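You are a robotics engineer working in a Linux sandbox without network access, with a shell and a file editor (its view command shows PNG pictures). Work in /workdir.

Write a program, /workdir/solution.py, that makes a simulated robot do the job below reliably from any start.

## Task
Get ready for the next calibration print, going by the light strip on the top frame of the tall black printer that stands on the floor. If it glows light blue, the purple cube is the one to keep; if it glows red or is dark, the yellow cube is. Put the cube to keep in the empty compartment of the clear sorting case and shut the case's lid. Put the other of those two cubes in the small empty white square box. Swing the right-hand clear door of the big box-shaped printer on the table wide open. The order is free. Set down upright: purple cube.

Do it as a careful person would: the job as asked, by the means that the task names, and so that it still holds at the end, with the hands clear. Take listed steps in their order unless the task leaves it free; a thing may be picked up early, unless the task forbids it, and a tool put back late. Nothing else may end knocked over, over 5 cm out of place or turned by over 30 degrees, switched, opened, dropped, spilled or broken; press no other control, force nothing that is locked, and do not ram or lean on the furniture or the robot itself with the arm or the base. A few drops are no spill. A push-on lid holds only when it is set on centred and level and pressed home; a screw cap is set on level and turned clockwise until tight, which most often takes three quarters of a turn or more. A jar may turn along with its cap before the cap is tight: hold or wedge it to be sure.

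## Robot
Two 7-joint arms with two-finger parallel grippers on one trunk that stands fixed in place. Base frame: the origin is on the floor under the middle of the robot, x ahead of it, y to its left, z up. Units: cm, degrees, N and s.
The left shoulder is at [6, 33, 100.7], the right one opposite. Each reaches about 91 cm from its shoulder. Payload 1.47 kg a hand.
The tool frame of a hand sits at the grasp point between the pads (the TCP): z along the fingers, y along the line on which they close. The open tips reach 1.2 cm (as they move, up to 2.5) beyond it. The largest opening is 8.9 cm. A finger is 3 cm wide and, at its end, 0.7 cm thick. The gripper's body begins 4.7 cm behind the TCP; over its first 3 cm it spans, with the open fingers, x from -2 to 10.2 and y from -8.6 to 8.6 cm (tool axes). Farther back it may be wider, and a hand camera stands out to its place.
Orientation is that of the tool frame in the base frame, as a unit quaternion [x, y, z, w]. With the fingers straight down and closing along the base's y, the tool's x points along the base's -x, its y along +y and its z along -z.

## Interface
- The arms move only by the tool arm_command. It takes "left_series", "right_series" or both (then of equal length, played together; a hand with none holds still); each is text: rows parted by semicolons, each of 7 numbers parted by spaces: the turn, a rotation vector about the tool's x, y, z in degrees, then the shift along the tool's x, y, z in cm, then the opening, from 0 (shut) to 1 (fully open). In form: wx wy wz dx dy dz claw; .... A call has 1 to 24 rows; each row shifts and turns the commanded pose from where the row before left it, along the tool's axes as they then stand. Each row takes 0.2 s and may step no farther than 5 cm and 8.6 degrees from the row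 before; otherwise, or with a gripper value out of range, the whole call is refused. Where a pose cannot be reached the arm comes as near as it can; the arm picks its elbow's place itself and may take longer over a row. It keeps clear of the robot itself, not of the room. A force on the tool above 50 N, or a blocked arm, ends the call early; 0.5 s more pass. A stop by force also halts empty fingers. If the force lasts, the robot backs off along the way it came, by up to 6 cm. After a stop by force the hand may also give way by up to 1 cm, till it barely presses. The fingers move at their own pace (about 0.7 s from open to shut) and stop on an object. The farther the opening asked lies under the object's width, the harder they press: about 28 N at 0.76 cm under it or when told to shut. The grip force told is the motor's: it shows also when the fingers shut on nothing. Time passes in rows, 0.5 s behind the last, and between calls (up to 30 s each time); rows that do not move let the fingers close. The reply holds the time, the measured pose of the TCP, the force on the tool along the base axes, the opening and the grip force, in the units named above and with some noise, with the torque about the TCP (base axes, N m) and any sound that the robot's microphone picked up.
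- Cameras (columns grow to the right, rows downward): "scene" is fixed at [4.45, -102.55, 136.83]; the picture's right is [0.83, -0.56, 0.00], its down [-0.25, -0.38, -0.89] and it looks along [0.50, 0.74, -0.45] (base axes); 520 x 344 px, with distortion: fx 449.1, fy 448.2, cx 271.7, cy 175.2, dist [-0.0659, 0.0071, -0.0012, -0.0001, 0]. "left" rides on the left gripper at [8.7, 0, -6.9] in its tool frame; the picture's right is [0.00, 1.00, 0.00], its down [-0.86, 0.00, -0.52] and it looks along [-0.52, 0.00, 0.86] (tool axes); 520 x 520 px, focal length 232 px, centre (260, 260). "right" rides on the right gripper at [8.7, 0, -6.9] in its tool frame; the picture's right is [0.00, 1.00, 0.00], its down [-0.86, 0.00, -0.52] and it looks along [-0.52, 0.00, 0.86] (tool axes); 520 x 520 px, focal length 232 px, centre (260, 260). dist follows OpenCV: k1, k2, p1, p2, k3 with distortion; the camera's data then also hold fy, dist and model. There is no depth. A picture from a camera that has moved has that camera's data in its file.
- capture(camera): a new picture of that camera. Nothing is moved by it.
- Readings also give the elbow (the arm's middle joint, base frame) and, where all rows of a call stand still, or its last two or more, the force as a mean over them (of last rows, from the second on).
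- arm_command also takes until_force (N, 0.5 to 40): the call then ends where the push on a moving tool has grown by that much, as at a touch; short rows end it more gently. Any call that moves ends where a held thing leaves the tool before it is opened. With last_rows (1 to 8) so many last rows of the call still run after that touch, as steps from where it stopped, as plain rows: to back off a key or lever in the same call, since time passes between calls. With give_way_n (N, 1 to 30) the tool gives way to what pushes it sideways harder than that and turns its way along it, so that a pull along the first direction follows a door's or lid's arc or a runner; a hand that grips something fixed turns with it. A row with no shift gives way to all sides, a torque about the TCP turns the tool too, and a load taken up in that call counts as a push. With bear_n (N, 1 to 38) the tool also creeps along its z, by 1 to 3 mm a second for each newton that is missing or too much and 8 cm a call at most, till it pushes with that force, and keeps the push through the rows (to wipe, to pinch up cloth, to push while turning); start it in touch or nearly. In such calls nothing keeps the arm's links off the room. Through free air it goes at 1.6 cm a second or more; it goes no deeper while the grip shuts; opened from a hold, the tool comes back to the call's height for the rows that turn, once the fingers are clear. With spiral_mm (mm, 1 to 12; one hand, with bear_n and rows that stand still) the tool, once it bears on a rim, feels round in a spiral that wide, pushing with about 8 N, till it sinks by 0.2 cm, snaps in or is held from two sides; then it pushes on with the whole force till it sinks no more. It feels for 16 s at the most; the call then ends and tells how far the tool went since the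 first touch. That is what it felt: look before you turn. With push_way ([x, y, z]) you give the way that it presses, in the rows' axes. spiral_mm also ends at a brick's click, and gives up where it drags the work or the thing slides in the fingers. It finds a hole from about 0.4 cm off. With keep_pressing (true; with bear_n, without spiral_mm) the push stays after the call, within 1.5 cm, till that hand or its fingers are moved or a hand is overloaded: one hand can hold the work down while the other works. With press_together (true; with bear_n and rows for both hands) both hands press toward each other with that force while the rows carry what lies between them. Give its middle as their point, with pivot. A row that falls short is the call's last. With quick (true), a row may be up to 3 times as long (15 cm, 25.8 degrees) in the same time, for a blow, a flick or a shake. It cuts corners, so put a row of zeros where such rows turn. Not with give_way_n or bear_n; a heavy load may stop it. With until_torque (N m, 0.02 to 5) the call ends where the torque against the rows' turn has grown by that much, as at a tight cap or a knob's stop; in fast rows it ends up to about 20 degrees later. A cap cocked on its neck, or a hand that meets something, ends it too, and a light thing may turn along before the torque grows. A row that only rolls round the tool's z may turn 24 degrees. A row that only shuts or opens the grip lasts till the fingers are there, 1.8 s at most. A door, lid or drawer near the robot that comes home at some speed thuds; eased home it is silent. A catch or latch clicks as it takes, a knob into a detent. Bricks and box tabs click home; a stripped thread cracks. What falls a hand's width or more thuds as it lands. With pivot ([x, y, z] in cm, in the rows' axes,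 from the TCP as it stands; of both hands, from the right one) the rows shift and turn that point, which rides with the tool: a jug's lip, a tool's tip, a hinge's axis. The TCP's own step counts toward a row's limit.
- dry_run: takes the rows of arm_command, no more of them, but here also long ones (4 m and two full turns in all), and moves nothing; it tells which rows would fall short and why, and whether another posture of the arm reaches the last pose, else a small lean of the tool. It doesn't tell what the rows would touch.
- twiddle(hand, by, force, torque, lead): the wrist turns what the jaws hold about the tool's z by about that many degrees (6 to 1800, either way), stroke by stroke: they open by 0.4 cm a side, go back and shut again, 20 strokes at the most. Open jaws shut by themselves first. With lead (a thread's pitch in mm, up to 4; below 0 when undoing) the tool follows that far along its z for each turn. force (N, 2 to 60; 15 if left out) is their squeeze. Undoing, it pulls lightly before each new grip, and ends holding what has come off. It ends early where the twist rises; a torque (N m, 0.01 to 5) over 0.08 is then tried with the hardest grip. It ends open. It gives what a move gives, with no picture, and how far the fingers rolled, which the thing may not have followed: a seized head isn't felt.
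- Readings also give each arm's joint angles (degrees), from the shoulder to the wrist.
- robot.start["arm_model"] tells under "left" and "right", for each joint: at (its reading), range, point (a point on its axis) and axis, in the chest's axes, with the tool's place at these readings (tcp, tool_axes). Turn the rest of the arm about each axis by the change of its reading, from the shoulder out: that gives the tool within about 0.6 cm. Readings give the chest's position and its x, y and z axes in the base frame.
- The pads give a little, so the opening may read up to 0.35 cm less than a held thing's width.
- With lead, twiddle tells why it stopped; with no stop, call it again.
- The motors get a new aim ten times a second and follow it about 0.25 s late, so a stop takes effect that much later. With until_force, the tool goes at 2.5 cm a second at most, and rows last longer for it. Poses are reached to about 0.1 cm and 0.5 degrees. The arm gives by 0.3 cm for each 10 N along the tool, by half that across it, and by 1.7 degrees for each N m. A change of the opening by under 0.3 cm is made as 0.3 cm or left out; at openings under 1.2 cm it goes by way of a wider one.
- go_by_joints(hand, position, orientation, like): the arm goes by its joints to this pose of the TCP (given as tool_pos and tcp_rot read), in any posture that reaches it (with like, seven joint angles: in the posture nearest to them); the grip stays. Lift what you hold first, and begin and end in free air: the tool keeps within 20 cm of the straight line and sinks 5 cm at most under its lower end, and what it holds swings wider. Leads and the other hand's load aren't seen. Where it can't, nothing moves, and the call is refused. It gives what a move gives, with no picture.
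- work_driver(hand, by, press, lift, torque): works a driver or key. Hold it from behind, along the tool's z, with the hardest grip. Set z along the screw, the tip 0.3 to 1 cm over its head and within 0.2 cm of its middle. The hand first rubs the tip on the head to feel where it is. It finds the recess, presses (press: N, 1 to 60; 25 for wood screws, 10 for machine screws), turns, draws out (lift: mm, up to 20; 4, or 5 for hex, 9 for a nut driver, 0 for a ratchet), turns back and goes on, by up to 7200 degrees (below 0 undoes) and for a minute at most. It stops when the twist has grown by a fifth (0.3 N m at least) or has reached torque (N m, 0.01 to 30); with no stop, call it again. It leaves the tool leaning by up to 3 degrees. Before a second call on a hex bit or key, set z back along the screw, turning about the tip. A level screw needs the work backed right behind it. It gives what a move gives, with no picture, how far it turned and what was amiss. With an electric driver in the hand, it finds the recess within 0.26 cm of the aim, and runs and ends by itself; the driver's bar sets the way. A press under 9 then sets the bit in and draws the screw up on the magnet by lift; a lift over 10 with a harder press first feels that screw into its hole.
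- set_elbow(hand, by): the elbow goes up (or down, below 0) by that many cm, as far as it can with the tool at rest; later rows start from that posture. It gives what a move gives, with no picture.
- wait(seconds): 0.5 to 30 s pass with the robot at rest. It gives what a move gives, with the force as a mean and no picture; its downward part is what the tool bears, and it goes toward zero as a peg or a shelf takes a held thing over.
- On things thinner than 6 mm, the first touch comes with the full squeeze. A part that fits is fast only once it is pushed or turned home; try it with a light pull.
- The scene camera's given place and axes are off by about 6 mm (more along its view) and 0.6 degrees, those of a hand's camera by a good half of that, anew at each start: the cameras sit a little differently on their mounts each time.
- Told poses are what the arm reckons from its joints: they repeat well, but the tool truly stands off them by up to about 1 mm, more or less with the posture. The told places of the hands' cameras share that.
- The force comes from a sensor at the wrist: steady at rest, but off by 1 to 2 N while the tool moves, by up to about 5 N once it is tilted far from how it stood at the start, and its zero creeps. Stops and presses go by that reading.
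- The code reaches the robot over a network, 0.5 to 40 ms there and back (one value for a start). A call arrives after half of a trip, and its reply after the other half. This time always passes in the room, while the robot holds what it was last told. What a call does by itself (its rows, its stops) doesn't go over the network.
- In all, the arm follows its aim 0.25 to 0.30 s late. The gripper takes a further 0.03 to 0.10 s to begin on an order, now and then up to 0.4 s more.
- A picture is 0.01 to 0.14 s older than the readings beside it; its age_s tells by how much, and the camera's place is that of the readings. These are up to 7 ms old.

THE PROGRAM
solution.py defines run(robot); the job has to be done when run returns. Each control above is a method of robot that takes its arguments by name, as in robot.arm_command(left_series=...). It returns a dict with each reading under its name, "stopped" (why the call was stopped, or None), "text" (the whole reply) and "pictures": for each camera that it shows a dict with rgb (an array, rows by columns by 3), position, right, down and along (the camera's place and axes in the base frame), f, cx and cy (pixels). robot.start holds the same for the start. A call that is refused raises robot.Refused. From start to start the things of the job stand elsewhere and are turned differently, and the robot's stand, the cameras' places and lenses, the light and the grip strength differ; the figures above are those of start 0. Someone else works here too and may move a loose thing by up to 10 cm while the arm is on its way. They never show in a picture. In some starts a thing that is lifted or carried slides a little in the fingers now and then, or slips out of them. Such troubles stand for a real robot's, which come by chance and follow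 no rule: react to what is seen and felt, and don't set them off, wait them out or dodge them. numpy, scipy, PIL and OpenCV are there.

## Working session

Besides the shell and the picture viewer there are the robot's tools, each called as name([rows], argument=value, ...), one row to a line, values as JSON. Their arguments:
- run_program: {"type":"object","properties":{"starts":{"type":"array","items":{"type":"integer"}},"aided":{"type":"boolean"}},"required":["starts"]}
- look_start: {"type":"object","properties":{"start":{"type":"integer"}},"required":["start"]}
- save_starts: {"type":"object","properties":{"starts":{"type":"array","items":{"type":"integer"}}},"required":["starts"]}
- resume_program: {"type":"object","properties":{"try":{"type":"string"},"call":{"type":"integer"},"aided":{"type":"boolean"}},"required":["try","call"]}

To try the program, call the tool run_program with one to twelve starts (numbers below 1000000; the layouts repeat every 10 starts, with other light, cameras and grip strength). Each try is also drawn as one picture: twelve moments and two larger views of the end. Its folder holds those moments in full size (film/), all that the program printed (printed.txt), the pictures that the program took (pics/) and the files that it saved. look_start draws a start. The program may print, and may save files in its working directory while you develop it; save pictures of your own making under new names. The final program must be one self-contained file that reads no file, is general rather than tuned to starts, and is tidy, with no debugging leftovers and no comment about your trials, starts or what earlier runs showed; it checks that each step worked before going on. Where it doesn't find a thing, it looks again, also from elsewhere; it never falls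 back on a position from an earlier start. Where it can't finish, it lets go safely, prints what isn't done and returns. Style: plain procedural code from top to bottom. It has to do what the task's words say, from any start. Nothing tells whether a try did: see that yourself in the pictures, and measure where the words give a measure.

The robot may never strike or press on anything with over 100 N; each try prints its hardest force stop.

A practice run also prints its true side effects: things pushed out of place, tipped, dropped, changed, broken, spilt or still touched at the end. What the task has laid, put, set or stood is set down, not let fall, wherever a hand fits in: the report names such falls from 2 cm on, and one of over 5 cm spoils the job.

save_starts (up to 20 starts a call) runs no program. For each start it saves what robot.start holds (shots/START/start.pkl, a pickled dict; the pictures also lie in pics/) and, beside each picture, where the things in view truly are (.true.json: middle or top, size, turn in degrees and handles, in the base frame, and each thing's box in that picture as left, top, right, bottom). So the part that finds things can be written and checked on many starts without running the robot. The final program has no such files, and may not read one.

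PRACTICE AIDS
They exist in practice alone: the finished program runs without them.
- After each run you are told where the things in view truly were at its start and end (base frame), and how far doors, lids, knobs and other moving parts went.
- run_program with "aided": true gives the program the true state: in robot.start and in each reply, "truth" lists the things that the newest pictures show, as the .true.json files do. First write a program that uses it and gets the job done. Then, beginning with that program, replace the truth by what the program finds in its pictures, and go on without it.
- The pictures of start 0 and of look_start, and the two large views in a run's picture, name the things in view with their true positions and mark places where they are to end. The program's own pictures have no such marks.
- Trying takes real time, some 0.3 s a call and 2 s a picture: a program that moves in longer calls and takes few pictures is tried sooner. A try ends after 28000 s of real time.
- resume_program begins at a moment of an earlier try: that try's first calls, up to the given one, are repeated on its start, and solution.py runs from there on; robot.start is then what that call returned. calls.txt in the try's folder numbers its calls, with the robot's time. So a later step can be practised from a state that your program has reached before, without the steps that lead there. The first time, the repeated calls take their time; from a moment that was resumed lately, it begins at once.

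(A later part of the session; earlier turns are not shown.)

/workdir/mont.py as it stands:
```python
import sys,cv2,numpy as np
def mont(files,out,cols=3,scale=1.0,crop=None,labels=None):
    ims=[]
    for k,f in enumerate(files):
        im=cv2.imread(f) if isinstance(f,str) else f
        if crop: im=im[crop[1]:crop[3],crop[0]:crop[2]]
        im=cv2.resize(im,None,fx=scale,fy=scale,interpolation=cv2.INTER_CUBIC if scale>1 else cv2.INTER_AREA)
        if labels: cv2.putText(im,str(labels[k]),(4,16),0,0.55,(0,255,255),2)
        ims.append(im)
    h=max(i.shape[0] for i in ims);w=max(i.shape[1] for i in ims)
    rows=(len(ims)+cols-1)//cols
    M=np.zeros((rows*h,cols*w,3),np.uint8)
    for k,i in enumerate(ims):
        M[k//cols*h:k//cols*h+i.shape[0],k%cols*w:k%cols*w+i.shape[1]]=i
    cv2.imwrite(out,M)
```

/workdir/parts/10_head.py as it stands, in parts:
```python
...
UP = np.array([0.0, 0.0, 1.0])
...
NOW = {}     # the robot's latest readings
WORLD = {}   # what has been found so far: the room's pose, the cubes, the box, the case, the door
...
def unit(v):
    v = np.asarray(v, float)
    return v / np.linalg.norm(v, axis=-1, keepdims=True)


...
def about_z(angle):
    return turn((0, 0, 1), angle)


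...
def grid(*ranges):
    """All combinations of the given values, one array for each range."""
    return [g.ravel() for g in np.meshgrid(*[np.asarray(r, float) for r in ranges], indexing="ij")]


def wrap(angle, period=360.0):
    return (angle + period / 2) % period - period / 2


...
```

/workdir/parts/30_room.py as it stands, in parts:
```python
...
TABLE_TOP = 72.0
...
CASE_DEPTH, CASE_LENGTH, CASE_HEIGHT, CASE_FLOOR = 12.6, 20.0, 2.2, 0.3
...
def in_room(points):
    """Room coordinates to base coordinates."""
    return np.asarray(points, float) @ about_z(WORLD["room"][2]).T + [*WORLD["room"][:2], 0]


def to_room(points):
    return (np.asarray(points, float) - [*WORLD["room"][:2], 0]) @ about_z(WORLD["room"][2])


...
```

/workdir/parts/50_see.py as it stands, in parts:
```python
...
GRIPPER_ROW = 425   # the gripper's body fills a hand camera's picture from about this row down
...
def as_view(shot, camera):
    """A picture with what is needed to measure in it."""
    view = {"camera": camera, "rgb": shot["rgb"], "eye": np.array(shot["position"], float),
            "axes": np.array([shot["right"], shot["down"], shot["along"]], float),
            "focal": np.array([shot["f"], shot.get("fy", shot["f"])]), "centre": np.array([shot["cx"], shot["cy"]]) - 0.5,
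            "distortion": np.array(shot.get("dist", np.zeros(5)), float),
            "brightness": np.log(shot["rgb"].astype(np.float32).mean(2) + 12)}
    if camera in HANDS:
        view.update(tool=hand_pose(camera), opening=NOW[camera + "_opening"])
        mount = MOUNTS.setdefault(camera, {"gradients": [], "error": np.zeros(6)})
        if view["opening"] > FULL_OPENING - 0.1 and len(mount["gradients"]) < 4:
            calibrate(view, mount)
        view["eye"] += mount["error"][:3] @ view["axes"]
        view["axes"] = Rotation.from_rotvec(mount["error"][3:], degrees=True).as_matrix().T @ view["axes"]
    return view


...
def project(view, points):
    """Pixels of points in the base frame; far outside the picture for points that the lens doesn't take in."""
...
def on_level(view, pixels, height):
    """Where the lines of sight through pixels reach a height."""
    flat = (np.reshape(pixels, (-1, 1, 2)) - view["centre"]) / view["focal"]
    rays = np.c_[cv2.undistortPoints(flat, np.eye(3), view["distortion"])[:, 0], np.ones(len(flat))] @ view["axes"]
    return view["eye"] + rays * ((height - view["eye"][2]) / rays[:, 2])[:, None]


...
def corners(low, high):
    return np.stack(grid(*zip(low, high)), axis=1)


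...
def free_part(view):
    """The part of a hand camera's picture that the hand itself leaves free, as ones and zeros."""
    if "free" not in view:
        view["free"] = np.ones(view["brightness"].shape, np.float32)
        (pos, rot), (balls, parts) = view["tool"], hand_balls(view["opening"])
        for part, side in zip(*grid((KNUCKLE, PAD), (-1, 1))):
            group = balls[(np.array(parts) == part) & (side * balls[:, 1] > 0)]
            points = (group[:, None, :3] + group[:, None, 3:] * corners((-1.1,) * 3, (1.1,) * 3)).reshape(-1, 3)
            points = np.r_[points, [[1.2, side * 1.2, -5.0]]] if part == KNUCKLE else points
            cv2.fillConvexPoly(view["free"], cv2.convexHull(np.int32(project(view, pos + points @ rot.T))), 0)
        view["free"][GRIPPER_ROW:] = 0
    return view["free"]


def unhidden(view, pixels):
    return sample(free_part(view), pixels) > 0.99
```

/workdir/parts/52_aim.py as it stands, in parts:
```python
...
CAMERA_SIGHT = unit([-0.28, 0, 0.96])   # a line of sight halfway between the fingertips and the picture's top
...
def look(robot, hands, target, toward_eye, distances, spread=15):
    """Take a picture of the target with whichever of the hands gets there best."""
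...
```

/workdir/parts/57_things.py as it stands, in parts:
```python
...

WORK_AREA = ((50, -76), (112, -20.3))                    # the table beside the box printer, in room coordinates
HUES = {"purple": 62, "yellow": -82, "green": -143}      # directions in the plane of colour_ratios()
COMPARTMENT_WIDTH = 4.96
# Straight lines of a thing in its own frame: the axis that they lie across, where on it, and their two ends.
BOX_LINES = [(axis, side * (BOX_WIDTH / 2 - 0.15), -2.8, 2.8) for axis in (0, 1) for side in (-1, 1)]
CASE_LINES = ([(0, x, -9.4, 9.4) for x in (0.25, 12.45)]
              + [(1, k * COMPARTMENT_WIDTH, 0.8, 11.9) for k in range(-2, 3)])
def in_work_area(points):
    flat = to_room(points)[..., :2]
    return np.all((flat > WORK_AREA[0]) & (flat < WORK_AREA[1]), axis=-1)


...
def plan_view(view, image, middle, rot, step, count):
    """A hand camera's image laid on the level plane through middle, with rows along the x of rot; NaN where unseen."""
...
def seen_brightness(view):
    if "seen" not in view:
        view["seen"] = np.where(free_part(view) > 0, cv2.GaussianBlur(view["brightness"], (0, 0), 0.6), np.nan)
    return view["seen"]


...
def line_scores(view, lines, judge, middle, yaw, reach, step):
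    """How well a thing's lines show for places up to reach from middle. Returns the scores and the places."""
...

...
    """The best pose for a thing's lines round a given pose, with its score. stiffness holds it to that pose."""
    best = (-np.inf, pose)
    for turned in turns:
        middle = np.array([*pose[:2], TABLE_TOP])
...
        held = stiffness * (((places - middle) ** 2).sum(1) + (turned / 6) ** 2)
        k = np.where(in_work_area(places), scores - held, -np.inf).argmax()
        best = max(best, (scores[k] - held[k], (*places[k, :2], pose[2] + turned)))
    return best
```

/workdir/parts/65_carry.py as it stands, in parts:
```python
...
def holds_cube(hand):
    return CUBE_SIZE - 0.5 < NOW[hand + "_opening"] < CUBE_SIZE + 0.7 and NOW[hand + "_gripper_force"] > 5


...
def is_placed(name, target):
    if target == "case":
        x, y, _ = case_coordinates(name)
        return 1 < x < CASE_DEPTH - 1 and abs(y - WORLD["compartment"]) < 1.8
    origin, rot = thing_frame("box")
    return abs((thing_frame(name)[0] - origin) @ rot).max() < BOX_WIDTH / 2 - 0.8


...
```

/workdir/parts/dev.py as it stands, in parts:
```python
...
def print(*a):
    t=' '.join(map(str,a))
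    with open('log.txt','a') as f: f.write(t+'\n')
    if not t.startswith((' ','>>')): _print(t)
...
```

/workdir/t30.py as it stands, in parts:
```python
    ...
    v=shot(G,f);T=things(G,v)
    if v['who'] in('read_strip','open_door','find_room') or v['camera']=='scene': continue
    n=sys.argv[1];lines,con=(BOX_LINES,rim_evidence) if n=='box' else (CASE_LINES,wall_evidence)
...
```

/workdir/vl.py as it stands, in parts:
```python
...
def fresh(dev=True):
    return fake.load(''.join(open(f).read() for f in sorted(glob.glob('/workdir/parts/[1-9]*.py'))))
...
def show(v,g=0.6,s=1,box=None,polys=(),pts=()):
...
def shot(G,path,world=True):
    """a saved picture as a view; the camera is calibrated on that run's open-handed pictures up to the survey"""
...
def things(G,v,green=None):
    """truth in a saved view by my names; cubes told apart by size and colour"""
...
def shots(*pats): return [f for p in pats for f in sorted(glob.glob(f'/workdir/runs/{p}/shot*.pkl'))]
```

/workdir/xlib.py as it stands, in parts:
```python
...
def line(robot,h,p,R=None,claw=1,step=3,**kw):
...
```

```bash
cd /workdir && python t30.py box '012*' '013*2[0-3]'; python t30.py box '013*2[6-9]' | grep -E "surve|carry"
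```

```text
2_4 02 surve v1.00 0.57 0.87 -0.15 -0.01  -0.0 | 0.88 -0.18 -0.02   0.0 
2_4 03 take_ v0.00 0.16 0.19  0.48  9.03   5.0 | 0.00 -0.28 -0.42   1.0 
2_4 04 carry v0.80 0.48 0.63 -0.05 -0.01  -0.0 | 0.62 -0.08 -0.02   0.0 
2_4 05 put_c v0.90 0.53 0.77 -0.05 -0.01  -0.0 | 0.77 -0.08 -0.02   0.0 
2_4 06 take_ v0.30 0.20 0.22  2.43 16.88   2.0 | 0.26 -0.17 -0.02  -1.0 
2_4 09 shut_ v1.00 0.61 0.93 -0.20 -0.03  -0.0 | 0.92 -0.18 -0.02   0.0 
2_5 02 surve v1.00 0.69 0.97 -0.27  0.06   0.4 | 0.95 -0.26  0.04   0.0 
2_5 03 take_ v0.55 0.27 0.40 -0.17  0.06   1.4 | 0.39 -0.15  0.03   1.0 
2_5 04 carry v0.55 0.32 0.34 -0.22 -0.04  -1.6 | 0.34 -0.18 -0.05  -2.0 
2_5 05 put_c v0.45 0.32 0.30 -0.22 -0.05  -1.6 | 0.30 -0.34  0.02   2.0 
2_5 08 take_ v0.65 0.48 0.60 -0.02  0.06   1.4 | 0.59 -0.05  0.13   2.0 
2_5 09 carry v0.40 0.23 0.24  9.67 20.22  30.4 | 0.16 -0.24 -0.08   2.0 
2_5 10 put_c v0.15 0.23 0.24 10.80 18.27  29.4 | -0.00  0.14  0.24   1.0 
2_5 11 shut_ v1.00 0.60 0.94 -0.02 -0.04   0.4 | 0.93 -0.05 -0.07   1.0 
_20 02 surve v1.00 0.62 0.92  0.01 -0.06  -0.4 | 0.90  0.00 -0.11   1.0 
_20 03 take_ v1.00 0.50 0.96 -0.05  0.08   0.6 | 0.96 -0.10  0.09   1.0 
_20 04 put_c v0.15 0.16 0.28 17.11 -11.62   3.6 | 0.00  0.09  0.49   1.0 
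_20 05 take_ v0.15 0.13 0.25 24.26 -0.16   2.6 | 0.00  0.09  0.49   1.0 
_20 06 carry v0.65 0.32 0.63 -0.06 -0.05  -0.9 | 0.64 -0.01 -0.01   0.0 
_20 07 put_c v0.50 0.30 0.44  0.14  0.05   0.1 | 0.45  0.10 -0.01   1.0 
_20 08 take_ v0.00 0.11 0.14  2.48 -22.37  22.1 | 0.00  0.09  0.49   1.0 
_20 11 shut_ v1.00 0.63 0.95  0.01 -0.16   0.6 | 0.95  0.00 -0.11   1.0 
_21 02 surve v1.00 0.61 0.89  0.10  0.06  -0.4 | 0.89  0.11  0.02   0.0 
_21 04 carry v0.95 0.57 0.69  0.10  0.16  -1.4 | 0.69  0.11  0.12   0.0 
_21 05 put_c v1.00 0.72 0.82  0.10  0.06  -1.4 | 0.82  0.11  0.12   0.0 
_21 06 take_ v0.35 0.14 0.22 14.44  8.07  27.1 | 0.22  0.00 -0.20  -2.0 
_21 09 shut_ v0.90 0.66 0.88  0.10 -0.04   0.6 | 0.88  0.11  0.02   0.0 
_22 04 surve v1.00 0.65 0.90  0.06  0.06  -0.0 | 0.84  0.04 -0.01   0.0 
_22 05 take_ v0.75 0.54 0.68  0.05 -0.24  -1.0 | 0.68  0.03 -0.21  -1.0 
_22 06 put_c v0.75 0.50 0.68  0.05 -0.19  -0.0 | 0.68  0.04 -0.21   0.0 
_22 08 carry v0.80 0.39 0.59  0.05 -0.09  -1.0 | 0.56  0.04 -0.01  -1.0 
_22 09 put_c v0.85 0.48 0.72  0.05 -0.04  -1.0 | 0.70  0.04 -0.01  -1.0 
_22 13 shut_ v1.00 0.67 0.93 -0.09  0.07  -0.0 | 0.88 -0.06  0.09   0.0 
_23 02 surve v1.00 0.57 0.82  0.05  0.08   0.6 | 0.81  0.07  0.08   0.0 
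_23 03 take_ v1.00 0.61 0.75  0.05  0.08  -0.4 | 0.74  0.06  0.07   2.0 
_23 04 carry v0.80 0.44 0.59 -0.05  0.08   1.6 | 0.59 -0.04  0.08   1.0 
_23 05 put_c v0.85 0.53 0.69  0.05  0.08   0.6 | 0.68  0.06  0.08   1.0 
_23 06 take_ v0.40 0.26 0.36 -0.05  0.18   1.6 | 0.35 -0.04  0.18   1.0 
_23 07 put_c v0.55 0.26 0.37  0.05  0.08   0.6 | 0.37  0.07  0.08   0.0 
_23 08 take_ v0.95 0.56 0.75  0.05 -0.02  -0.4 | 0.74  0.07 -0.02   0.0 
_23 11 shut_ v1.00 0.71 0.96 -0.05  0.08   0.6 | 0.95 -0.03  0.08   0.0 
0.10811233520507812
_26 02 surve v1.00 0.67 0.92 -0.02 -0.13   0.5 | 0.91 -0.03 -0.07   0.0 
_26 06 carry v0.90 0.50 0.69 -0.08  0.02   1.5 | 0.68 -0.13  0.03   0.0 
_26 09 carry v0.00 0.17 0.29 -24.96 17.99 -29.5 | 0.00 -0.33 -0.37   1.0 
_27 02 surve v1.00 0.40 0.54 -0.28 -0.04   1.9 | 0.47 -0.27 -0.04   0.0 
_27 06 carry v0.90 0.51 0.68  0.07 -0.02  -0.1 | 0.67  0.12 -0.05   1.0 
_28 02 surve v1.00 0.59 0.90 -0.02 -0.13   0.5 | 0.89 -0.04 -0.14   0.0 
_28 04 carry v0.70 0.55 0.66  0.32 -0.14  -1.5 | 0.63  0.26 -0.12   1.0 
_28 07 carry v0.00 0.16 0.20 -18.91 21.76  42.5 | 0.00 -0.44 -0.24   1.0 
_29 02 surve v1.00 0.61 0.87  0.07  0.15  -0.3 | 0.84  0.08  0.18   0.0 
_29 04 carry v0.95 0.45 0.66  0.12  0.16  -0.3 | 0.66  0.09  0.09   1.0 
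```

```bash
cd /workdir && python - <<'E'
s=open('parts/57_things.py').read()
s=s.replace("WORK_AREA = ((50, -76), (112, -20.3))   ","WORK_AREA = ((50, -76), (112, -19.9))   ")
a=s.index('def fit_lines')
s=s[:a]+'''def line_points(lines, count):
    return np.array([(at, along, 0)[::1] if axis == 0 else (along, at, 0)
                     for axis, at, first, last in lines for along in np.linspace(first, last, count)])


def fit_lines(view, lines, judge, pose, reach, step, turns, stiffness=0.0):
    """The best pose for a thing's lines round a given pose, with its score. stiffness holds it to that pose."""
    middle, best = np.array([*pose[:2], TABLE_TOP]), (-np.inf, pose)
    for turned in turns:
        scores, places = line_scores(view, lines, judge, middle, pose[2] + turned, reach, step)
        scores -= stiffness * (((places - middle) ** 2).sum(1) + (turned / 6) ** 2)
        ends = line_points(lines, 2) @ about_z(pose[2] + turned).T
        top = np.argsort(-scores)[:3000]
        for k in top[in_work_area(places[top, None] + ends).all(1)][:1]:
            best = max(best, (scores[k], (*places[k, :2], pose[2] + turned)))
    return best


def share_in_sight(view, points):
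    return unhidden(view, project(view, points)).mean()


def sight_spot(view):
    """Where a hand's camera is aimed at the table."""
    return on_level(view, project(view, view["eye"] + 10 * view["tool"][1] @ CAMERA_SIGHT), TABLE_TOP)[0]


def find_box(view):
    """The pose of the white box, where it was last seen or anywhere else in the picture, or None."""
    if "box" in WORLD:
        score, pose = fit_lines(view, BOX_LINES, rim_evidence, WORLD["box"], 1.2, 0.1, np.arange(-6, 6.1), 0.02)
        if score > 0.3:
            return pose
    anywhere = (*in_room([*np.mean(WORK_AREA, axis=0), 0])[:2], 0)
    pose = fit_lines(view, BOX_LINES, rim_evidence, anywhere, 36, 0.25, np.arange(0, 90, 6))[1]
    score, pose = fit_lines(view, BOX_LINES, rim_evidence, pose, 0.6, 0.1, np.arange(-4, 4.1))
    return pose if score > 0.45 else None


def case_floor(view, pose):
    """Points on the case's floor in its own frame, and which of them are seen, dark, and on a small bright part."""
    step, count, rot = 0.1, 201, about_z(pose[2])
    middle = np.array([CASE_DEPTH / 2, 0, CASE_FLOOR + 0.3])
    points = middle + np.stack(grid(*2 * [(np.arange(count) - count // 2) * step], [0]), axis=1)
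    laid = plan_view(view, seen_brightness(view), [*pose[:2], TABLE_TOP] + rot @ middle, rot, step, count)
    seen = np.isfinite(laid)
    laid = np.where(seen, laid, np.median(laid[seen]) if seen.any() else 0)
    contrast = laid - cv2.medianBlur(np.uint8(laid * 44), 61) / 44
    _, patch, stats, _ = cv2.connectedComponentsWithStats(np.uint8(contrast > 0.25))
    small = stats[:, [cv2.CC_STAT_WIDTH, cv2.CC_STAT_HEIGHT]].max(1) * step < 2.2
    bright = (small & (stats[:, cv2.CC_STAT_AREA] * step ** 2 > 0.3))[patch]
    seen &= (patch == 0) | small[patch]   # a lamp's glare hides what lies under it
    inside = (abs(points[:, 0] - middle[0]) < 5.3) & (abs(points[:, 1] % COMPARTMENT_WIDTH - COMPARTMENT_WIDTH / 2) < 2)
    return points[inside], seen.ravel()[inside], (contrast < -0.3).ravel()[inside], bright.ravel()[inside]


def note_contents(view, pose):
    """Note the empty compartment and where the dark parts lie. Returns whether the picture shows that plainly."""
    points, seen, dark, bright = case_floor(view, pose)
    number = np.floor(points[:, 1] / COMPARTMENT_WIDTH).astype(int) + 2
    size = np.bincount(number)
    filled, shown = np.bincount(number, dark | bright) / size, np.bincount(number, seen) / size
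    first, second = np.argsort(filled)[:2]
    if shown[first] < 0.65 or filled[second] < 0.015 + 2 * filled[first]:
        return False
    WORLD.update({"compartment": (first - 1.5) * COMPARTMENT_WIDTH, "dark parts": dark})
    return True


def contents_agree(view, pose):
    """Whether the case's dark parts lie where they did, were it at this pose; None if they are out of sight."""
    _, seen, dark, _ = case_floor(view, pose)
    expected = seen & WORLD["dark parts"]
    return dark[expected].mean() > 0.3 if expected.sum() > 0.2 * WORLD["dark parts"].sum() else None


def track_case(view):
    """The pose of the case if it shows about where it was last seen, or None."""
    score, pose = fit_lines(view, CASE_LINES, wall_evidence, WORLD["case"], 1.0, 0.1, np.arange(-2, 2.1, 0.5), 0.04)
    return pose if score > 0.14 and contents_agree(view, pose) else None


def find_case(view):
    """The pose of the case, open toward the table's front, anywhere in a picture from above; or None."""
    facing = (*sight_spot(view)[:2], WORLD["room"][2] + 180)
    x, y, yaw = fit_lines(view, CASE_LINES, wall_evidence, facing, 26, 0.25, np.arange(-75, 76, 2.5))[1]
    aside = about_z(yaw)[:2, 1] * COMPARTMENT_WIDTH
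    fits = [fit_lines(view, CASE_LINES, wall_evidence, (*((x, y) + k * aside), yaw), 1.6, 0.1, np.arange(-2, 2.1, 0.5))
            for k in (-1, 0, 1)]
    score, pose = max(fits)
    if score > 0.25 and (contents_agree if "dark parts" in WORLD else note_contents)(view, pose):
        return pose
    return None
'''
s=s.replace("(at, along, 0)[::1]","(at, along, 0)")
open('parts/57_things.py','w').write(s)
E
cat > t34.py <<'E'
from vl import *
G=fresh();globals().update({k:G[k] for k in G if not k.startswith('__')})
ims=[]
for run in sys.argv[1:]:
  keep={};out=[]
  for f in shots(run):
    v=shot(G,f);T=things(G,v)
    if v['who'] in('read_strip','open_door','find_room') or v['camera']=='scene': continue
    t=T.get('case',WORLD['case']);WORLD.update(keep)
    e=lambda p:'%5.2f %5.2f %4.1f'%(*((np.subtract(p,t[:3])*[1,1,0])@about_z(t[2]))[:2],wrap(p[2]-t[2])) if p else '--'
    if v['who']=='survey':
        t0=time.time();p=find_case(v);pts,seen,dark,bright=case_floor(v,p or t);n=np.floor(pts[:,1]/4.96).astype(int)+2;z=np.bincount(n)
        print(run,'survey',e(p),WORLD['compartment'],'filled',(np.bincount(n,dark|bright)/z*100).round(1),'seen',np.bincount(n,seen)/z,'%.1fs'%(time.time()-t0))
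        keep={'dark parts':WORLD.get('dark parts',dark),'case':p or tuple(t[:3])}
    else:
        score,pose=fit_lines(v,CASE_LINES,wall_evidence,WORLD['case'],1.0,0.1,np.arange(-2,2.1,.5),0.04)
        _,seen,dark,_=case_floor(v,pose);ex=seen&WORLD['dark parts']
        if ex.sum(): print('    ',f[-6:-4],v['who'][:5],'%.2f'%score,e(pose),'vis %.2f dark %.2f'%(ex.sum()/WORLD['dark parts'].sum(),dark[ex].mean()))
E
python t34.py 012_start4 012_start5 013_start2{0,1,2,3,6,7,8,9}
```

```text
012_start4 survey  0.05  0.07  0.2 2.48 filled [6.  8.5 0.  9.7] seen [1.   0.89 0.82 0.86] 1.9s
     06 take_ 0.18  0.05  0.27 -0.3 vis 0.37 dark 0.87
     07 carry 0.36  0.05  0.17  0.2 vis 0.76 dark 0.50
     08 put_c 0.36  0.06  0.23 -0.3 vis 0.87 dark 0.46
     09 shut_ 0.19 -0.04  0.03  0.2 vis 0.34 dark 0.10
012_start5 survey  0.05 -0.14  0.2 2.48 filled [8.8 5.3 0.  2.5] seen [0.88 0.81 0.74 0.42] 1.9s
     09 carry 0.20  0.05 -0.04  0.2 vis 0.73 dark 0.65
     10 put_c 0.25  0.05  0.06  0.7 vis 0.70 dark 0.49
013_start20 survey  0.11  0.11  0.3 2.48 filled [10.4  6.9  0.  12.6] seen [0.88 0.85 0.81 0.91] 1.9s
     03 take_ 0.34 -0.19  0.00  0.8 vis 0.41 dark 0.54
     04 put_c 0.54 -0.19  0.01  0.3 vis 1.00 dark 0.73
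     05 take_ 0.55 -0.19 -0.10  0.8 vis 1.00 dark 0.67
     08 take_ 0.06  0.21  0.01  1.3 vis 0.28 dark 0.69
     09 carry 0.31  0.11  0.11  0.3 vis 0.73 dark 0.59
     10 put_c 0.32  0.11  0.11  0.3 vis 0.83 dark 0.54
     11 shut_ 0.18 -0.59  0.10  0.3 vis 0.38 dark 0.00
013_start21 survey  0.17 -0.01  0.4 2.48 filled [3.5 5.5 0.  8.7] seen [0.91 0.81 0.81 0.79] 1.9s
     06 take_ 0.08 -0.13  0.09  0.4 vis 0.26 dark 0.30
     07 carry 0.29  0.07  0.09  0.4 vis 0.80 dark 0.50
     08 put_c 0.34  0.07  0.19 -0.1 vis 0.89 dark 0.50
     09 shut_ 0.10 -0.53 -0.02  0.4 vis 0.33 dark 0.00
013_start22 survey -- 2.43 filled [4.3 5.6 0.  1.3] seen [0.9  0.82 0.77 0.32] 2.0s
     07 take_ 0.08  0.10 -0.20 -1.0 vis 0.05 dark 0.33
     10 take_ 0.25  0.00 -0.30  0.5 vis 0.34 dark 0.62
     11 carry 0.31  0.10  0.00  0.5 vis 0.38 dark 0.47
     12 put_c 0.36  0.10 -0.10  1.0 vis 0.54 dark 0.38
     13 shut_ 0.14 -0.20 -0.10  0.0 vis 0.20 dark 0.15
013_start23 survey  0.12 -0.17  0.4 2.48 filled [1.7 6.1 0.  4.4] seen [0.95 0.88 0.82 0.8 ] 1.9s
     06 take_ 0.15  0.12 -0.17 -0.6 vis 0.28 dark 0.29
     07 put_c 0.15  0.12 -0.17 -0.6 vis 0.28 dark 0.28
     09 carry 0.28  0.02 -0.17  0.4 vis 0.97 dark 0.74
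     10 put_c 0.38  0.12 -0.07  0.4 vis 0.98 dark 0.61
     11 shut_ 0.18  0.02 -0.07 -0.1 vis 0.60 dark 0.03
013_start26 survey -0.01  0.01 -0.3 2.48 filled [7.3 5.4 0.  9.1] seen [0.93 0.84 0.81 0.83] 1.9s
     04 put_c 0.11  0.69  0.12  0.7 vis 0.22 dark 0.00
     05 take_ 0.09  0.79  0.22  0.2 vis 0.18 dark 0.00
     08 take_ 0.11 -0.11  0.01  0.7 vis 0.28 dark 0.47
     09 carry 0.33 -0.01  0.11  0.2 vis 0.72 dark 0.56
     10 put_c 0.38 -0.01  0.11  0.2 vis 0.83 dark 0.50
     11 shut_ 0.24 -0.11 -0.09  0.2 vis 0.51 dark 0.11
013_start27 survey  0.08  0.11  0.1 2.48 filled [4.4 5.5 0.  8.7] seen [1.   0.84 0.82 0.86] 1.9s
     03 take_ 0.04 -0.32  0.01  0.1 vis 0.32 dark 0.79
     04 put_c 0.04 -0.23  0.02 -0.4 vis 0.32 dark 0.76
     08 take_ 0.16 -0.12 -0.09  0.1 vis 0.34 dark 0.28
     09 carry 0.32  0.08  0.01  1.1 vis 0.77 dark 0.47
     10 put_c 0.36  0.08  0.01  1.1 vis 0.86 dark 0.39
     11 shut_ 0.29 -0.02  0.11  0.6 vis 0.66 dark 0.08
013_start28 survey -0.00 -0.03  0.2 2.48 filled [2.  5.6 0.  8.2] seen [0.87 0.8  0.8  0.84] 1.9s
     03 take_ 0.11 -0.21 -0.13 -0.3 vis 0.16 dark 0.52
     06 take_ 0.09 -0.10 -0.13  0.2 vis 0.19 dark 0.52
     07 carry 0.31  0.10 -0.13  0.7 vis 0.84 dark 0.53
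     08 put_c 0.34  0.10 -0.07  0.2 vis 0.86 dark 0.53
     09 shut_ 0.25  0.00  0.03 -0.3 vis 0.77 dark 0.04
013_start29 survey -- 2.43 filled [1.5 5.9 0.  8.5] seen [0.98 0.82 0.81 0.83] 1.9s
     06 take_ 0.17  0.20 -0.20 -0.5 vis 0.54 dark 0.24
     07 carry 0.43  0.01 -0.30  1.0 vis 0.75 dark 0.69
     08 put_c 0.44  0.01 -0.34  0.5 vis 0.82 dark 0.59
     09 shut_ 0.30 -0.29 -0.04  0.0 vis 0.85 dark 0.12
```

```bash
cd /workdir && python - <<'E'
s=open('parts/57_things.py').read()
a=s.index('def case_floor');b=s.index('def track_case')
s=s[:a]+'''def case_floor(view, pose):
    """The compartments' floors as flat arrays: each point's compartment, whether it is seen, and its contrast."""
    step, count, rot = 0.1, 201, about_z(pose[2])
    middle = [*pose[:2], TABLE_TOP] + rot @ [CASE_DEPTH / 2, 0, CASE_FLOOR + 0.3]
    laid = plan_view(view, seen_brightness(view), middle, rot, step, count)
    seen = np.isfinite(laid)
    laid = np.where(seen, laid, np.median(laid[seen]) if seen.any() else 0)
    contrast = laid - cv2.medianBlur(np.uint8(laid * 44 + 0.5), 61) / 44
    _, patch, stats, _ = cv2.connectedComponentsWithStats(np.uint8(contrast > 0.2))
    glare = (stats[:, [cv2.CC_STAT_WIDTH, cv2.CC_STAT_HEIGHT]].max(1) * step > 2.2)[patch] & (patch > 0)
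    seen &= cv2.dilate(np.uint8(glare), np.ones((5, 5), np.uint8)) == 0
    x, y = np.meshgrid(*2 * [(np.arange(count) - count // 2) * step], indexing="ij")
    contrast = np.where(seen, contrast, 0)
    contrast -= np.median(contrast[abs(x[:, 0]) < 5], axis=0)   # takes out the dividers
    inside = (abs(x) < 5) & (abs(y % COMPARTMENT_WIDTH - COMPARTMENT_WIDTH / 2) < 2)
    return np.floor(y / COMPARTMENT_WIDTH).astype(int)[inside] + 2, seen[inside], (contrast * seen)[inside]


def note_contents(view, pose):
    """Note the empty compartment and how the others look. Returns whether the picture shows that plainly."""
    number, seen, contrast = case_floor(view, pose)
    size = np.bincount(number)
    filled = np.bincount(number, (contrast < -0.15) | (contrast > 0.25)) / size
    first, second = np.argsort(filled)[:2]
    if seen[number == first].mean() < 0.6 or filled[second] < 0.02 + 2 * filled[first]:
        return False
    WORLD.update({"compartment": (first - 1.5) * COMPARTMENT_WIDTH, "contents": np.minimum(contrast, 0)})
    return True


def contents_agree(view, pose):
    """Whether the dark parts in the case lie as they were noted, were it at this pose; None if they are out of sight."""
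    number, seen, contrast = case_floor(view, pose)
    seen &= (number - 1.5) * COMPARTMENT_WIDTH != WORLD["compartment"]
    noted = WORLD["contents"]
    if (noted[seen] < -0.15).sum() < 0.25 * (noted < -0.15).sum():
        return None
    return np.corrcoef(np.maximum(noted[seen], -0.3), np.clip(contrast[seen], -0.3, 0))[0, 1] > AGREE


'''+s[b:]
s=s.replace('"dark parts" in WORLD','"contents" in WORLD').replace(' > AGREE','')
open('parts/57_things.py','w').write(s)
s=open('t34.py').read()
a=s.index("    if v['who']=='survey'")
s=s[:a]+'''    if v['who']=='survey':
        p=find_case(v);n,seen,c=case_floor(v,p or t);z=np.bincount(n)
        print('\\n'+run[-7:],e(p),WORLD['compartment'],'filled',(np.bincount(n,(c<-.15)|(c>.25))/z*100).round(1),'seen',np.bincount(n,seen)/z)
        keep={'contents':WORLD.get('contents',np.minimum(c,0)),'case':p or tuple(t[:3]),'compartment':2.48}
    else:
        score,pose=fit_lines(v,CASE_LINES,wall_evidence,WORLD['case'],1.0,0.1,np.arange(-2,2.1,.5),0.04)
        a=contents_agree(v,pose)
        wrong=[contents_agree(v,(*(np.array(pose[:2])+about_z(pose[2])[:2,:2]@d),pose[2])) for d in[(0,4.96),(0,-4.96),(0,9.92),(0,-9.92),(1.5,0),(3.2,0),(-3.2,0),(0,2)]]
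        if a is not None: print('  %s %.2f c%.2f w%.2f'%(v['who'][:2],score,a,max([w or 0 for w in wrong])),end='')
'''
open('t34.py','w').write(s)
E
python t34.py 012_start4 012_start5 013_start2{0,1,2,3,6,7,8,9}
```

```text
_start4  0.05  0.07  0.2 2.48 filled [17.4  9.6  0.  17.3] seen [1.   0.88 0.74 0.75]
  ta 0.18 c0.72 w0.52  ca 0.36 c0.33 w0.26  pu 0.36 c0.63 w0.37  sh 0.19 c0.40 w0.10
_start5  0.05 -0.14  0.2 2.48 filled [15.1  5.6  0.   5.5] seen [0.86 0.73 0.66 0.41]
  ca 0.20 c0.23 w0.22  pu 0.25 c0.46 w0.28
start20  0.11  0.11  0.3 2.48 filled [15.1  8.6  0.  17.3] seen [0.8  0.77 0.73 0.8 ]
  ta 0.34 c0.62 w0.55  pu 0.54 c0.65 w0.44  ta 0.55 c0.61 w0.42  ca 0.31 c0.30 w0.40  pu 0.32 c0.57 w0.39  sh 0.18 c0.08 w0.38
start21  0.17 -0.01  0.4 2.48 filled [16.3  5.7  0.  17.6] seen [0.9  0.74 0.73 0.72]
  ta 0.08 c0.48 w0.38  ca 0.29 c0.29 w0.31  pu 0.34 c0.63 w0.41
start22  0.08 -0.03 -0.2 2.48 filled [15.8  5.8  0.   3.5] seen [0.89 0.74 0.7  0.28]
  ta 0.26 c0.46 w0.37  ca 0.31 c0.15 w0.19  pu 0.35 c0.39 w0.26
start23  0.12 -0.17  0.4 2.48 filled [16.2  6.4  0.  14.9] seen [0.91 0.81 0.74 0.73]
  ta 0.15 c0.50 w0.43  pu 0.15 c0.50 w0.43  ca 0.28 c0.30 w0.36  pu 0.38 c0.65 w0.38  sh 0.18 c0.47 w0.02
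start26 -0.01  0.01 -0.3 2.48 filled [17.7  6.5  0.  18.8] seen [0.92 0.76 0.73 0.76]
  ca 0.33 c0.30 w0.33  pu 0.38 c0.61 w0.41  sh 0.24 c0.47 w0.35
start27  0.08  0.11  0.1 2.48 filled [16.6  6.1  0.  16.9] seen [1.   0.81 0.74 0.76]
  ta 0.04 c0.59 w0.27  pu 0.04 c0.60 w0.27  ta 0.16 c0.31 w0.33  ca 0.32 c0.27 w0.29  pu 0.36 c0.54 w0.41  sh 0.29 c0.39 w0.14
start28 -0.00 -0.03  0.2 2.48 filled [14.9  5.8  0.  16.2] seen [0.85 0.72 0.72 0.76]
  ta 0.11 c0.74 w0.19  ta 0.09 c0.64 w0.33  ca 0.31 c0.25 w0.39  pu 0.34 c0.60 w0.47  sh 0.25 c0.34 w0.04
start29 -0.07  0.17  0.0 2.48 filled [12.9  6.1  0.  17.1] seen [0.98 0.78 0.72 0.74]
  ta 0.16 c0.45 w0.62  ca 0.42 c0.61 w0.24  pu 0.44 c0.73 w0.37  sh 0.29 c0.46 w0.12
```

```bash
cd /workdir && python - <<'E'
s=open('parts/57_things.py').read()
a=s.index('def case_floor');b=s.index('def find_case')
s=s[:a]+'''def compartments(view, pose):
    """For each compartment of the case: how much of its floor is seen, and how much of that is covered by parts."""
    step, count, rot = 0.1, 201, about_z(pose[2])
    middle = [*pose[:2], TABLE_TOP] + rot @ [CASE_DEPTH / 2, 0, CASE_FLOOR + 0.3]
    laid = plan_view(view, seen_brightness(view), middle, rot, step, count)
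    seen = np.isfinite(laid)
    laid = np.where(seen, laid, np.median(laid[seen]) if seen.any() else 0)
    contrast = laid - cv2.medianBlur(np.uint8(laid * 44 + 0.5), 61) / 44
    _, patch, stats, _ = cv2.connectedComponentsWithStats(np.uint8(contrast > 0.2))
    glare = (stats[:, [cv2.CC_STAT_WIDTH, cv2.CC_STAT_HEIGHT]].max(1) * step > 2.2)[patch] & (patch > 0)
    seen &= cv2.dilate(np.uint8(glare), np.ones((5, 5), np.uint8)) == 0
    x, y = np.meshgrid(*2 * [(np.arange(count) - count // 2) * step], indexing="ij")
    contrast -= np.median((contrast * seen)[abs(x[:, 0]) < 5], axis=0)   # takes out the dividers
    covered = seen & ((contrast < -0.15) | (contrast > 0.25))
    floors = [(abs(x) < 5) & (abs(y - middle) < 2) for middle in COMPARTMENTS]
    return (np.array([seen[floor].mean() for floor in floors]),
            np.array([covered[floor].sum() / (seen[floor].sum() + 1) for floor in floors]))


def empty_compartment(view, pose):
    """The middle of the one empty compartment along the hinge, or None if the picture doesn't show that plainly."""
    seen, covered = compartments(view, pose)
    first, second = np.argsort(covered)[:2]
    return COMPARTMENTS[first] if seen[first] > 0.55 and covered[second] > 0.025 + 2 * covered[first] else None


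def track_case(view):
    """The pose of the case if its walls show, both ways, about where they were last seen; or None."""
    pose = fit_lines(view, CASE_LINES, wall_evidence, WORLD["case"], 1.0, 0.1, np.arange(-2, 2.1, 0.5), 0.04)[1]
    scores = [fit_lines(view, [line for line in CASE_LINES if line[0] == axis], wall_evidence, pose, 0, 0.1, [0])[0]
              for axis in (0, 1)]
    return pose, scores


'''+s[b:]
s=s.replace('''    if score > 0.25 and (contents_agree if "contents" in WORLD else note_contents)(view, pose):
        return pose
    return None''','''    return pose if score > 0.27 else None''')
s=s.replace("COMPARTMENT_WIDTH = 4.96\n","COMPARTMENT_WIDTH = 4.96\nCOMPARTMENTS = np.arange(-1.5, 2) * COMPARTMENT_WIDTH\n")
open('parts/57_things.py','w').write(s)
s=open('parts/50_see.py').read()
s=s.replace('''        view["free"][GRIPPER_ROW:] = 0
''','''        if view["holding"]:
            load = corners((-2.2, -1.3, -1), (2.2, 1.3, 3.4))
            cv2.fillConvexPoly(view["free"], cv2.convexHull(np.int32(project(view, pos + load @ rot.T))), 0)
        view["free"][GRIPPER_ROW:] = 0
''').replace('opening=NOW[camera + "_opening"])','opening=NOW[camera + "_opening"], holding=holds_cube(camera))')
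open('parts/50_see.py','w').write(s)
s=open('t34.py').read()
a=s.index("    if v['who']=='survey'")
s=s[:a]+'''    if v['who']=='survey':
        p=find_case(v);print('\\n'+run[-7:],e(p),empty_compartment(v,p),end=' ');keep={'case':p}
    elif v['who'] in('carry_cube','shut_lid') and np.hypot(*(v['tool'][0][:2]-t[:2]))<15:
        p,s=track_case(v);print(v['who'][:2],np.array(s),e(p),end=' ')
        if v['who']=='carry_cube': a,b=compartments(v,p);print('seen %.2f cov %.3f'%(a[2],b[2]),end=' ')
        W=[]
        for d in [(1.6,0),(2.5,0),(4,0),(6,0),(-1.6,0),(-2.5,0),(-4,0),(-6,0),(0,2.5),(0,-2.5),(0,1.6),(0,-1.6)]:
            WORLD['case']=(*(np.array(p[:2])+about_z(p[2])[:2,:2]@d),p[2]);W.append(min(track_case(v)[1]))
        print('w%.2f'%max(W),np.argmax(W),end=' | ')
'''
open('t34.py','w').write(s)
E
python t34.py 012_start4 012_start5 013_start2{0,1,2,3,6,7,8,9}
```

```text
_start4  0.05  0.07  0.2 2.48 ca [0.4  0.24]  0.05  0.17  0.2 seen 0.80 cov 0.000 w0.22 4 | sh [0.22 0.18] -0.04  0.03  0.2 w0.10 0 | 
_start5  0.05 -0.14  0.2 2.48 ca [0.33 0.14]  0.05 -0.04  0.2 seen 1.00 cov 0.002 w0.12 4 | sh [0.09 0.1 ]  0.05 -0.14  0.7 w0.07 0 | 
start20  0.11  0.11  0.3 2.48 ca [0.35 0.22]  0.11  0.11  0.3 seen 0.84 cov 0.000 w0.20 0 | sh [0.17 0.22] -0.59  0.10  0.3 w0.09 0 | 
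start21  0.17 -0.01  0.4 2.48 ca [0.36 0.23]  0.07  0.09  0.4 seen 0.79 cov 0.003 w0.21 4 | sh [0.12 0.12] -0.53 -0.02  0.4 w0.07 0 | 
start22  0.08 -0.03 -0.2 2.48 ca [0.38 0.25]  0.08 -0.03  0.8 seen 0.77 cov 0.000 w0.23 4 | sh [0.12 0.15] -0.11 -0.13  0.8 w0.05 0 | 
start23  0.12 -0.17  0.4 2.48 ca [0.45 0.21]  0.02 -0.17  0.4 seen 0.95 cov 0.000 w0.21 5 | sh [0.15 0.21]  0.02 -0.07 -0.1 w0.09 7 | 
start26 -0.01  0.01 -0.3 2.48 ca [0.37 0.24] -0.01  0.11  0.2 seen 0.81 cov 0.000 w0.21 4 | sh [0.2  0.26] -0.11 -0.09  0.2 w0.10 2 | 
start27  0.08  0.11  0.1 2.48 ca [0.39 0.22]  0.08  0.01  1.1 seen 0.79 cov 0.000 w0.21 4 | sh [0.25 0.32] -0.02  0.11  0.6 w0.13 2 | 
start28 -0.00 -0.03  0.2 2.48 ca [0.34 0.23]  0.10 -0.13  0.7 seen 0.77 cov 0.000 w0.20 4 | sh [0.2  0.28]  0.00  0.03 -0.3 w0.12 8 | 
start29 -0.07  0.17  0.0 2.48 ca [0.54 0.29]  0.03 -0.23  0.5 seen 0.80 cov 0.000 w0.26 0 | sh [0.25 0.33] -0.26 -0.07  0.5 w0.14 4 | 
```

```bash
cd /workdir && cat > t35.py <<'E'
from vl import *
G=fresh();globals().update({k:G[k] for k in G if not k.startswith('__')})
ims=[];d=[]
a,b=np.array([17.7,-58.0,91.2]),np.array([9.1,-71.9,91.2]);u=unit(b-a);n=np.cross(u,UP)
for f in shots('012*','013*'):
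    v=shot(G,f)
    if v['who']=='open_door': d.append(show(v,0.7,0.64))
    if v['who']!='read_strip': continue
    s=11;A,B=np.meshgrid(np.arange(-15,15,1/s),np.arange(7,-5,-1/s))
    P=in_room((a+b)/2+A[...,None]*u+B[...,None]*UP);uv=project(v,P).astype(np.float32)
    im=cv2.remap(np.ascontiguousarray(v['rgb'][:,:,::-1]),uv[...,0],uv[...,1],cv2.INTER_CUBIC);ims.append(im)
    cv2.circle(im,(15*s,7*s),2,(0,0,255),-1)
    k=im[5*s:9*s,13*s:17*s].astype(int).mean(1);print(f[5:16],k[k[:,0].argmax()][::-1],(to_room(v['eye'])-(a+b)/2))
mont(ims,'v/b.png',4,1);mont(d,'v/c.png',4,1)
A,B=cv2.imread('v/b.png'),cv2.imread('v/c.png');w=max(A.shape[1],B.shape[1]);pad=lambda x:np.pad(x,((0,0),(0,w-x.shape[1]),(0,0)))
cv2.imwrite('v/a.png',np.r_[pad(A),pad(B)])
E
python t35.py; python - <<'E'
import pickle,json
d=pickle.load(open('/workdir/runs/013_start20/shot01.pkl','rb'))
for t in d['truth']: print(t)
E
```

```text
dir/runs/01 [136.61 255.   255.  ] [-19.01  11.19  12.67]
dir/runs/01 [130.02 233.91 235.64] [-18.47  11.8   13.42]
dir/runs/01 [157.98 251.02 254.36] [-17.34  12.09  14.45]
dir/runs/01 [146.43 235.68 236.45] [-18.44  11.82  13.89]
dir/runs/01 [113.86 227.   230.27] [-17.88  11.23  13.66]
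dir/runs/01 [135.95 238.73 239.82] [-19.22  11.86  14.52]
dir/runs/01 [151.16 254.77 254.98] [-17.76  10.47  12.8 ]
dir/runs/01 [165.52 254.95 254.95] [-18.13  11.44  13.18]
dir/runs/01 [147.09 254.93 255.  ] [-17.36  10.84  13.25]
dir/runs/01 [140.52 254.93 254.75] [-19.14  12.54  15.17]
{'name': 'test cube', 'centre': [63.4, -29.2, 73.1], 'size': [2.0, 2.0, 2.1], 'yaw': -94.0, 'tilt': 0, 'foot_top_z': [72.0, 74.1]}
{'name': 'sorting case compartment', 'top': [67.5, -50.8, 72.3], 'size': [4.0, 11.0], 'yaw': -114.0}
{'name': 'sorting case lid', 'centre': [75.4, -51.6, 81.0], 'handles': [[76.4, -52.0, 87.5]], 'moves': 'turns', 'axis': [0.41, 0.91, 0.0], 'pivot': [74.3, -51.1, 74.4], 'now': 100.0, 'shut_open': [0.0, 170.0]}
{'name': 'test cube', 'centre': [67.0, -32.4, 73.0], 'size': [2.0, 2.0, 2.0], 'yaw': -3.0, 'tilt': 0, 'foot_top_z': [72.0, 74.0]}
{'name': 'mould box', 'centre': [86.3, -32.1, 73.8], 'size': [8.4, 8.4, 3.5], 'yaw': -116.0, 'tilt': 0, 'foot_top_z': [72.0, 75.5]}
{'name': 'cube printer right door', 'centre': [54.1, -1.0, 103.7], 'handles': [[50.6, 10.0, 105.8]], 'moves': 'turns', 'axis': [0.0, 0.0, 1.0], 'pivot': [53.5, -16.9, 72.0], 'now': 0.0, 'shut_open': [0.0, 120.0]}
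{'name': 'cube printer left door', 'centre': [54.1, 27.7, 103.7], 'handles': [[50.6, 16.8, 105.8]], 'moves': 'turns', 'axis': [0.0, 0.0, -1.0], 'pivot': [53.5, 43.7, 72.0], 'now': 0.0, 'shut_open': [0.0, 120.0]}
```

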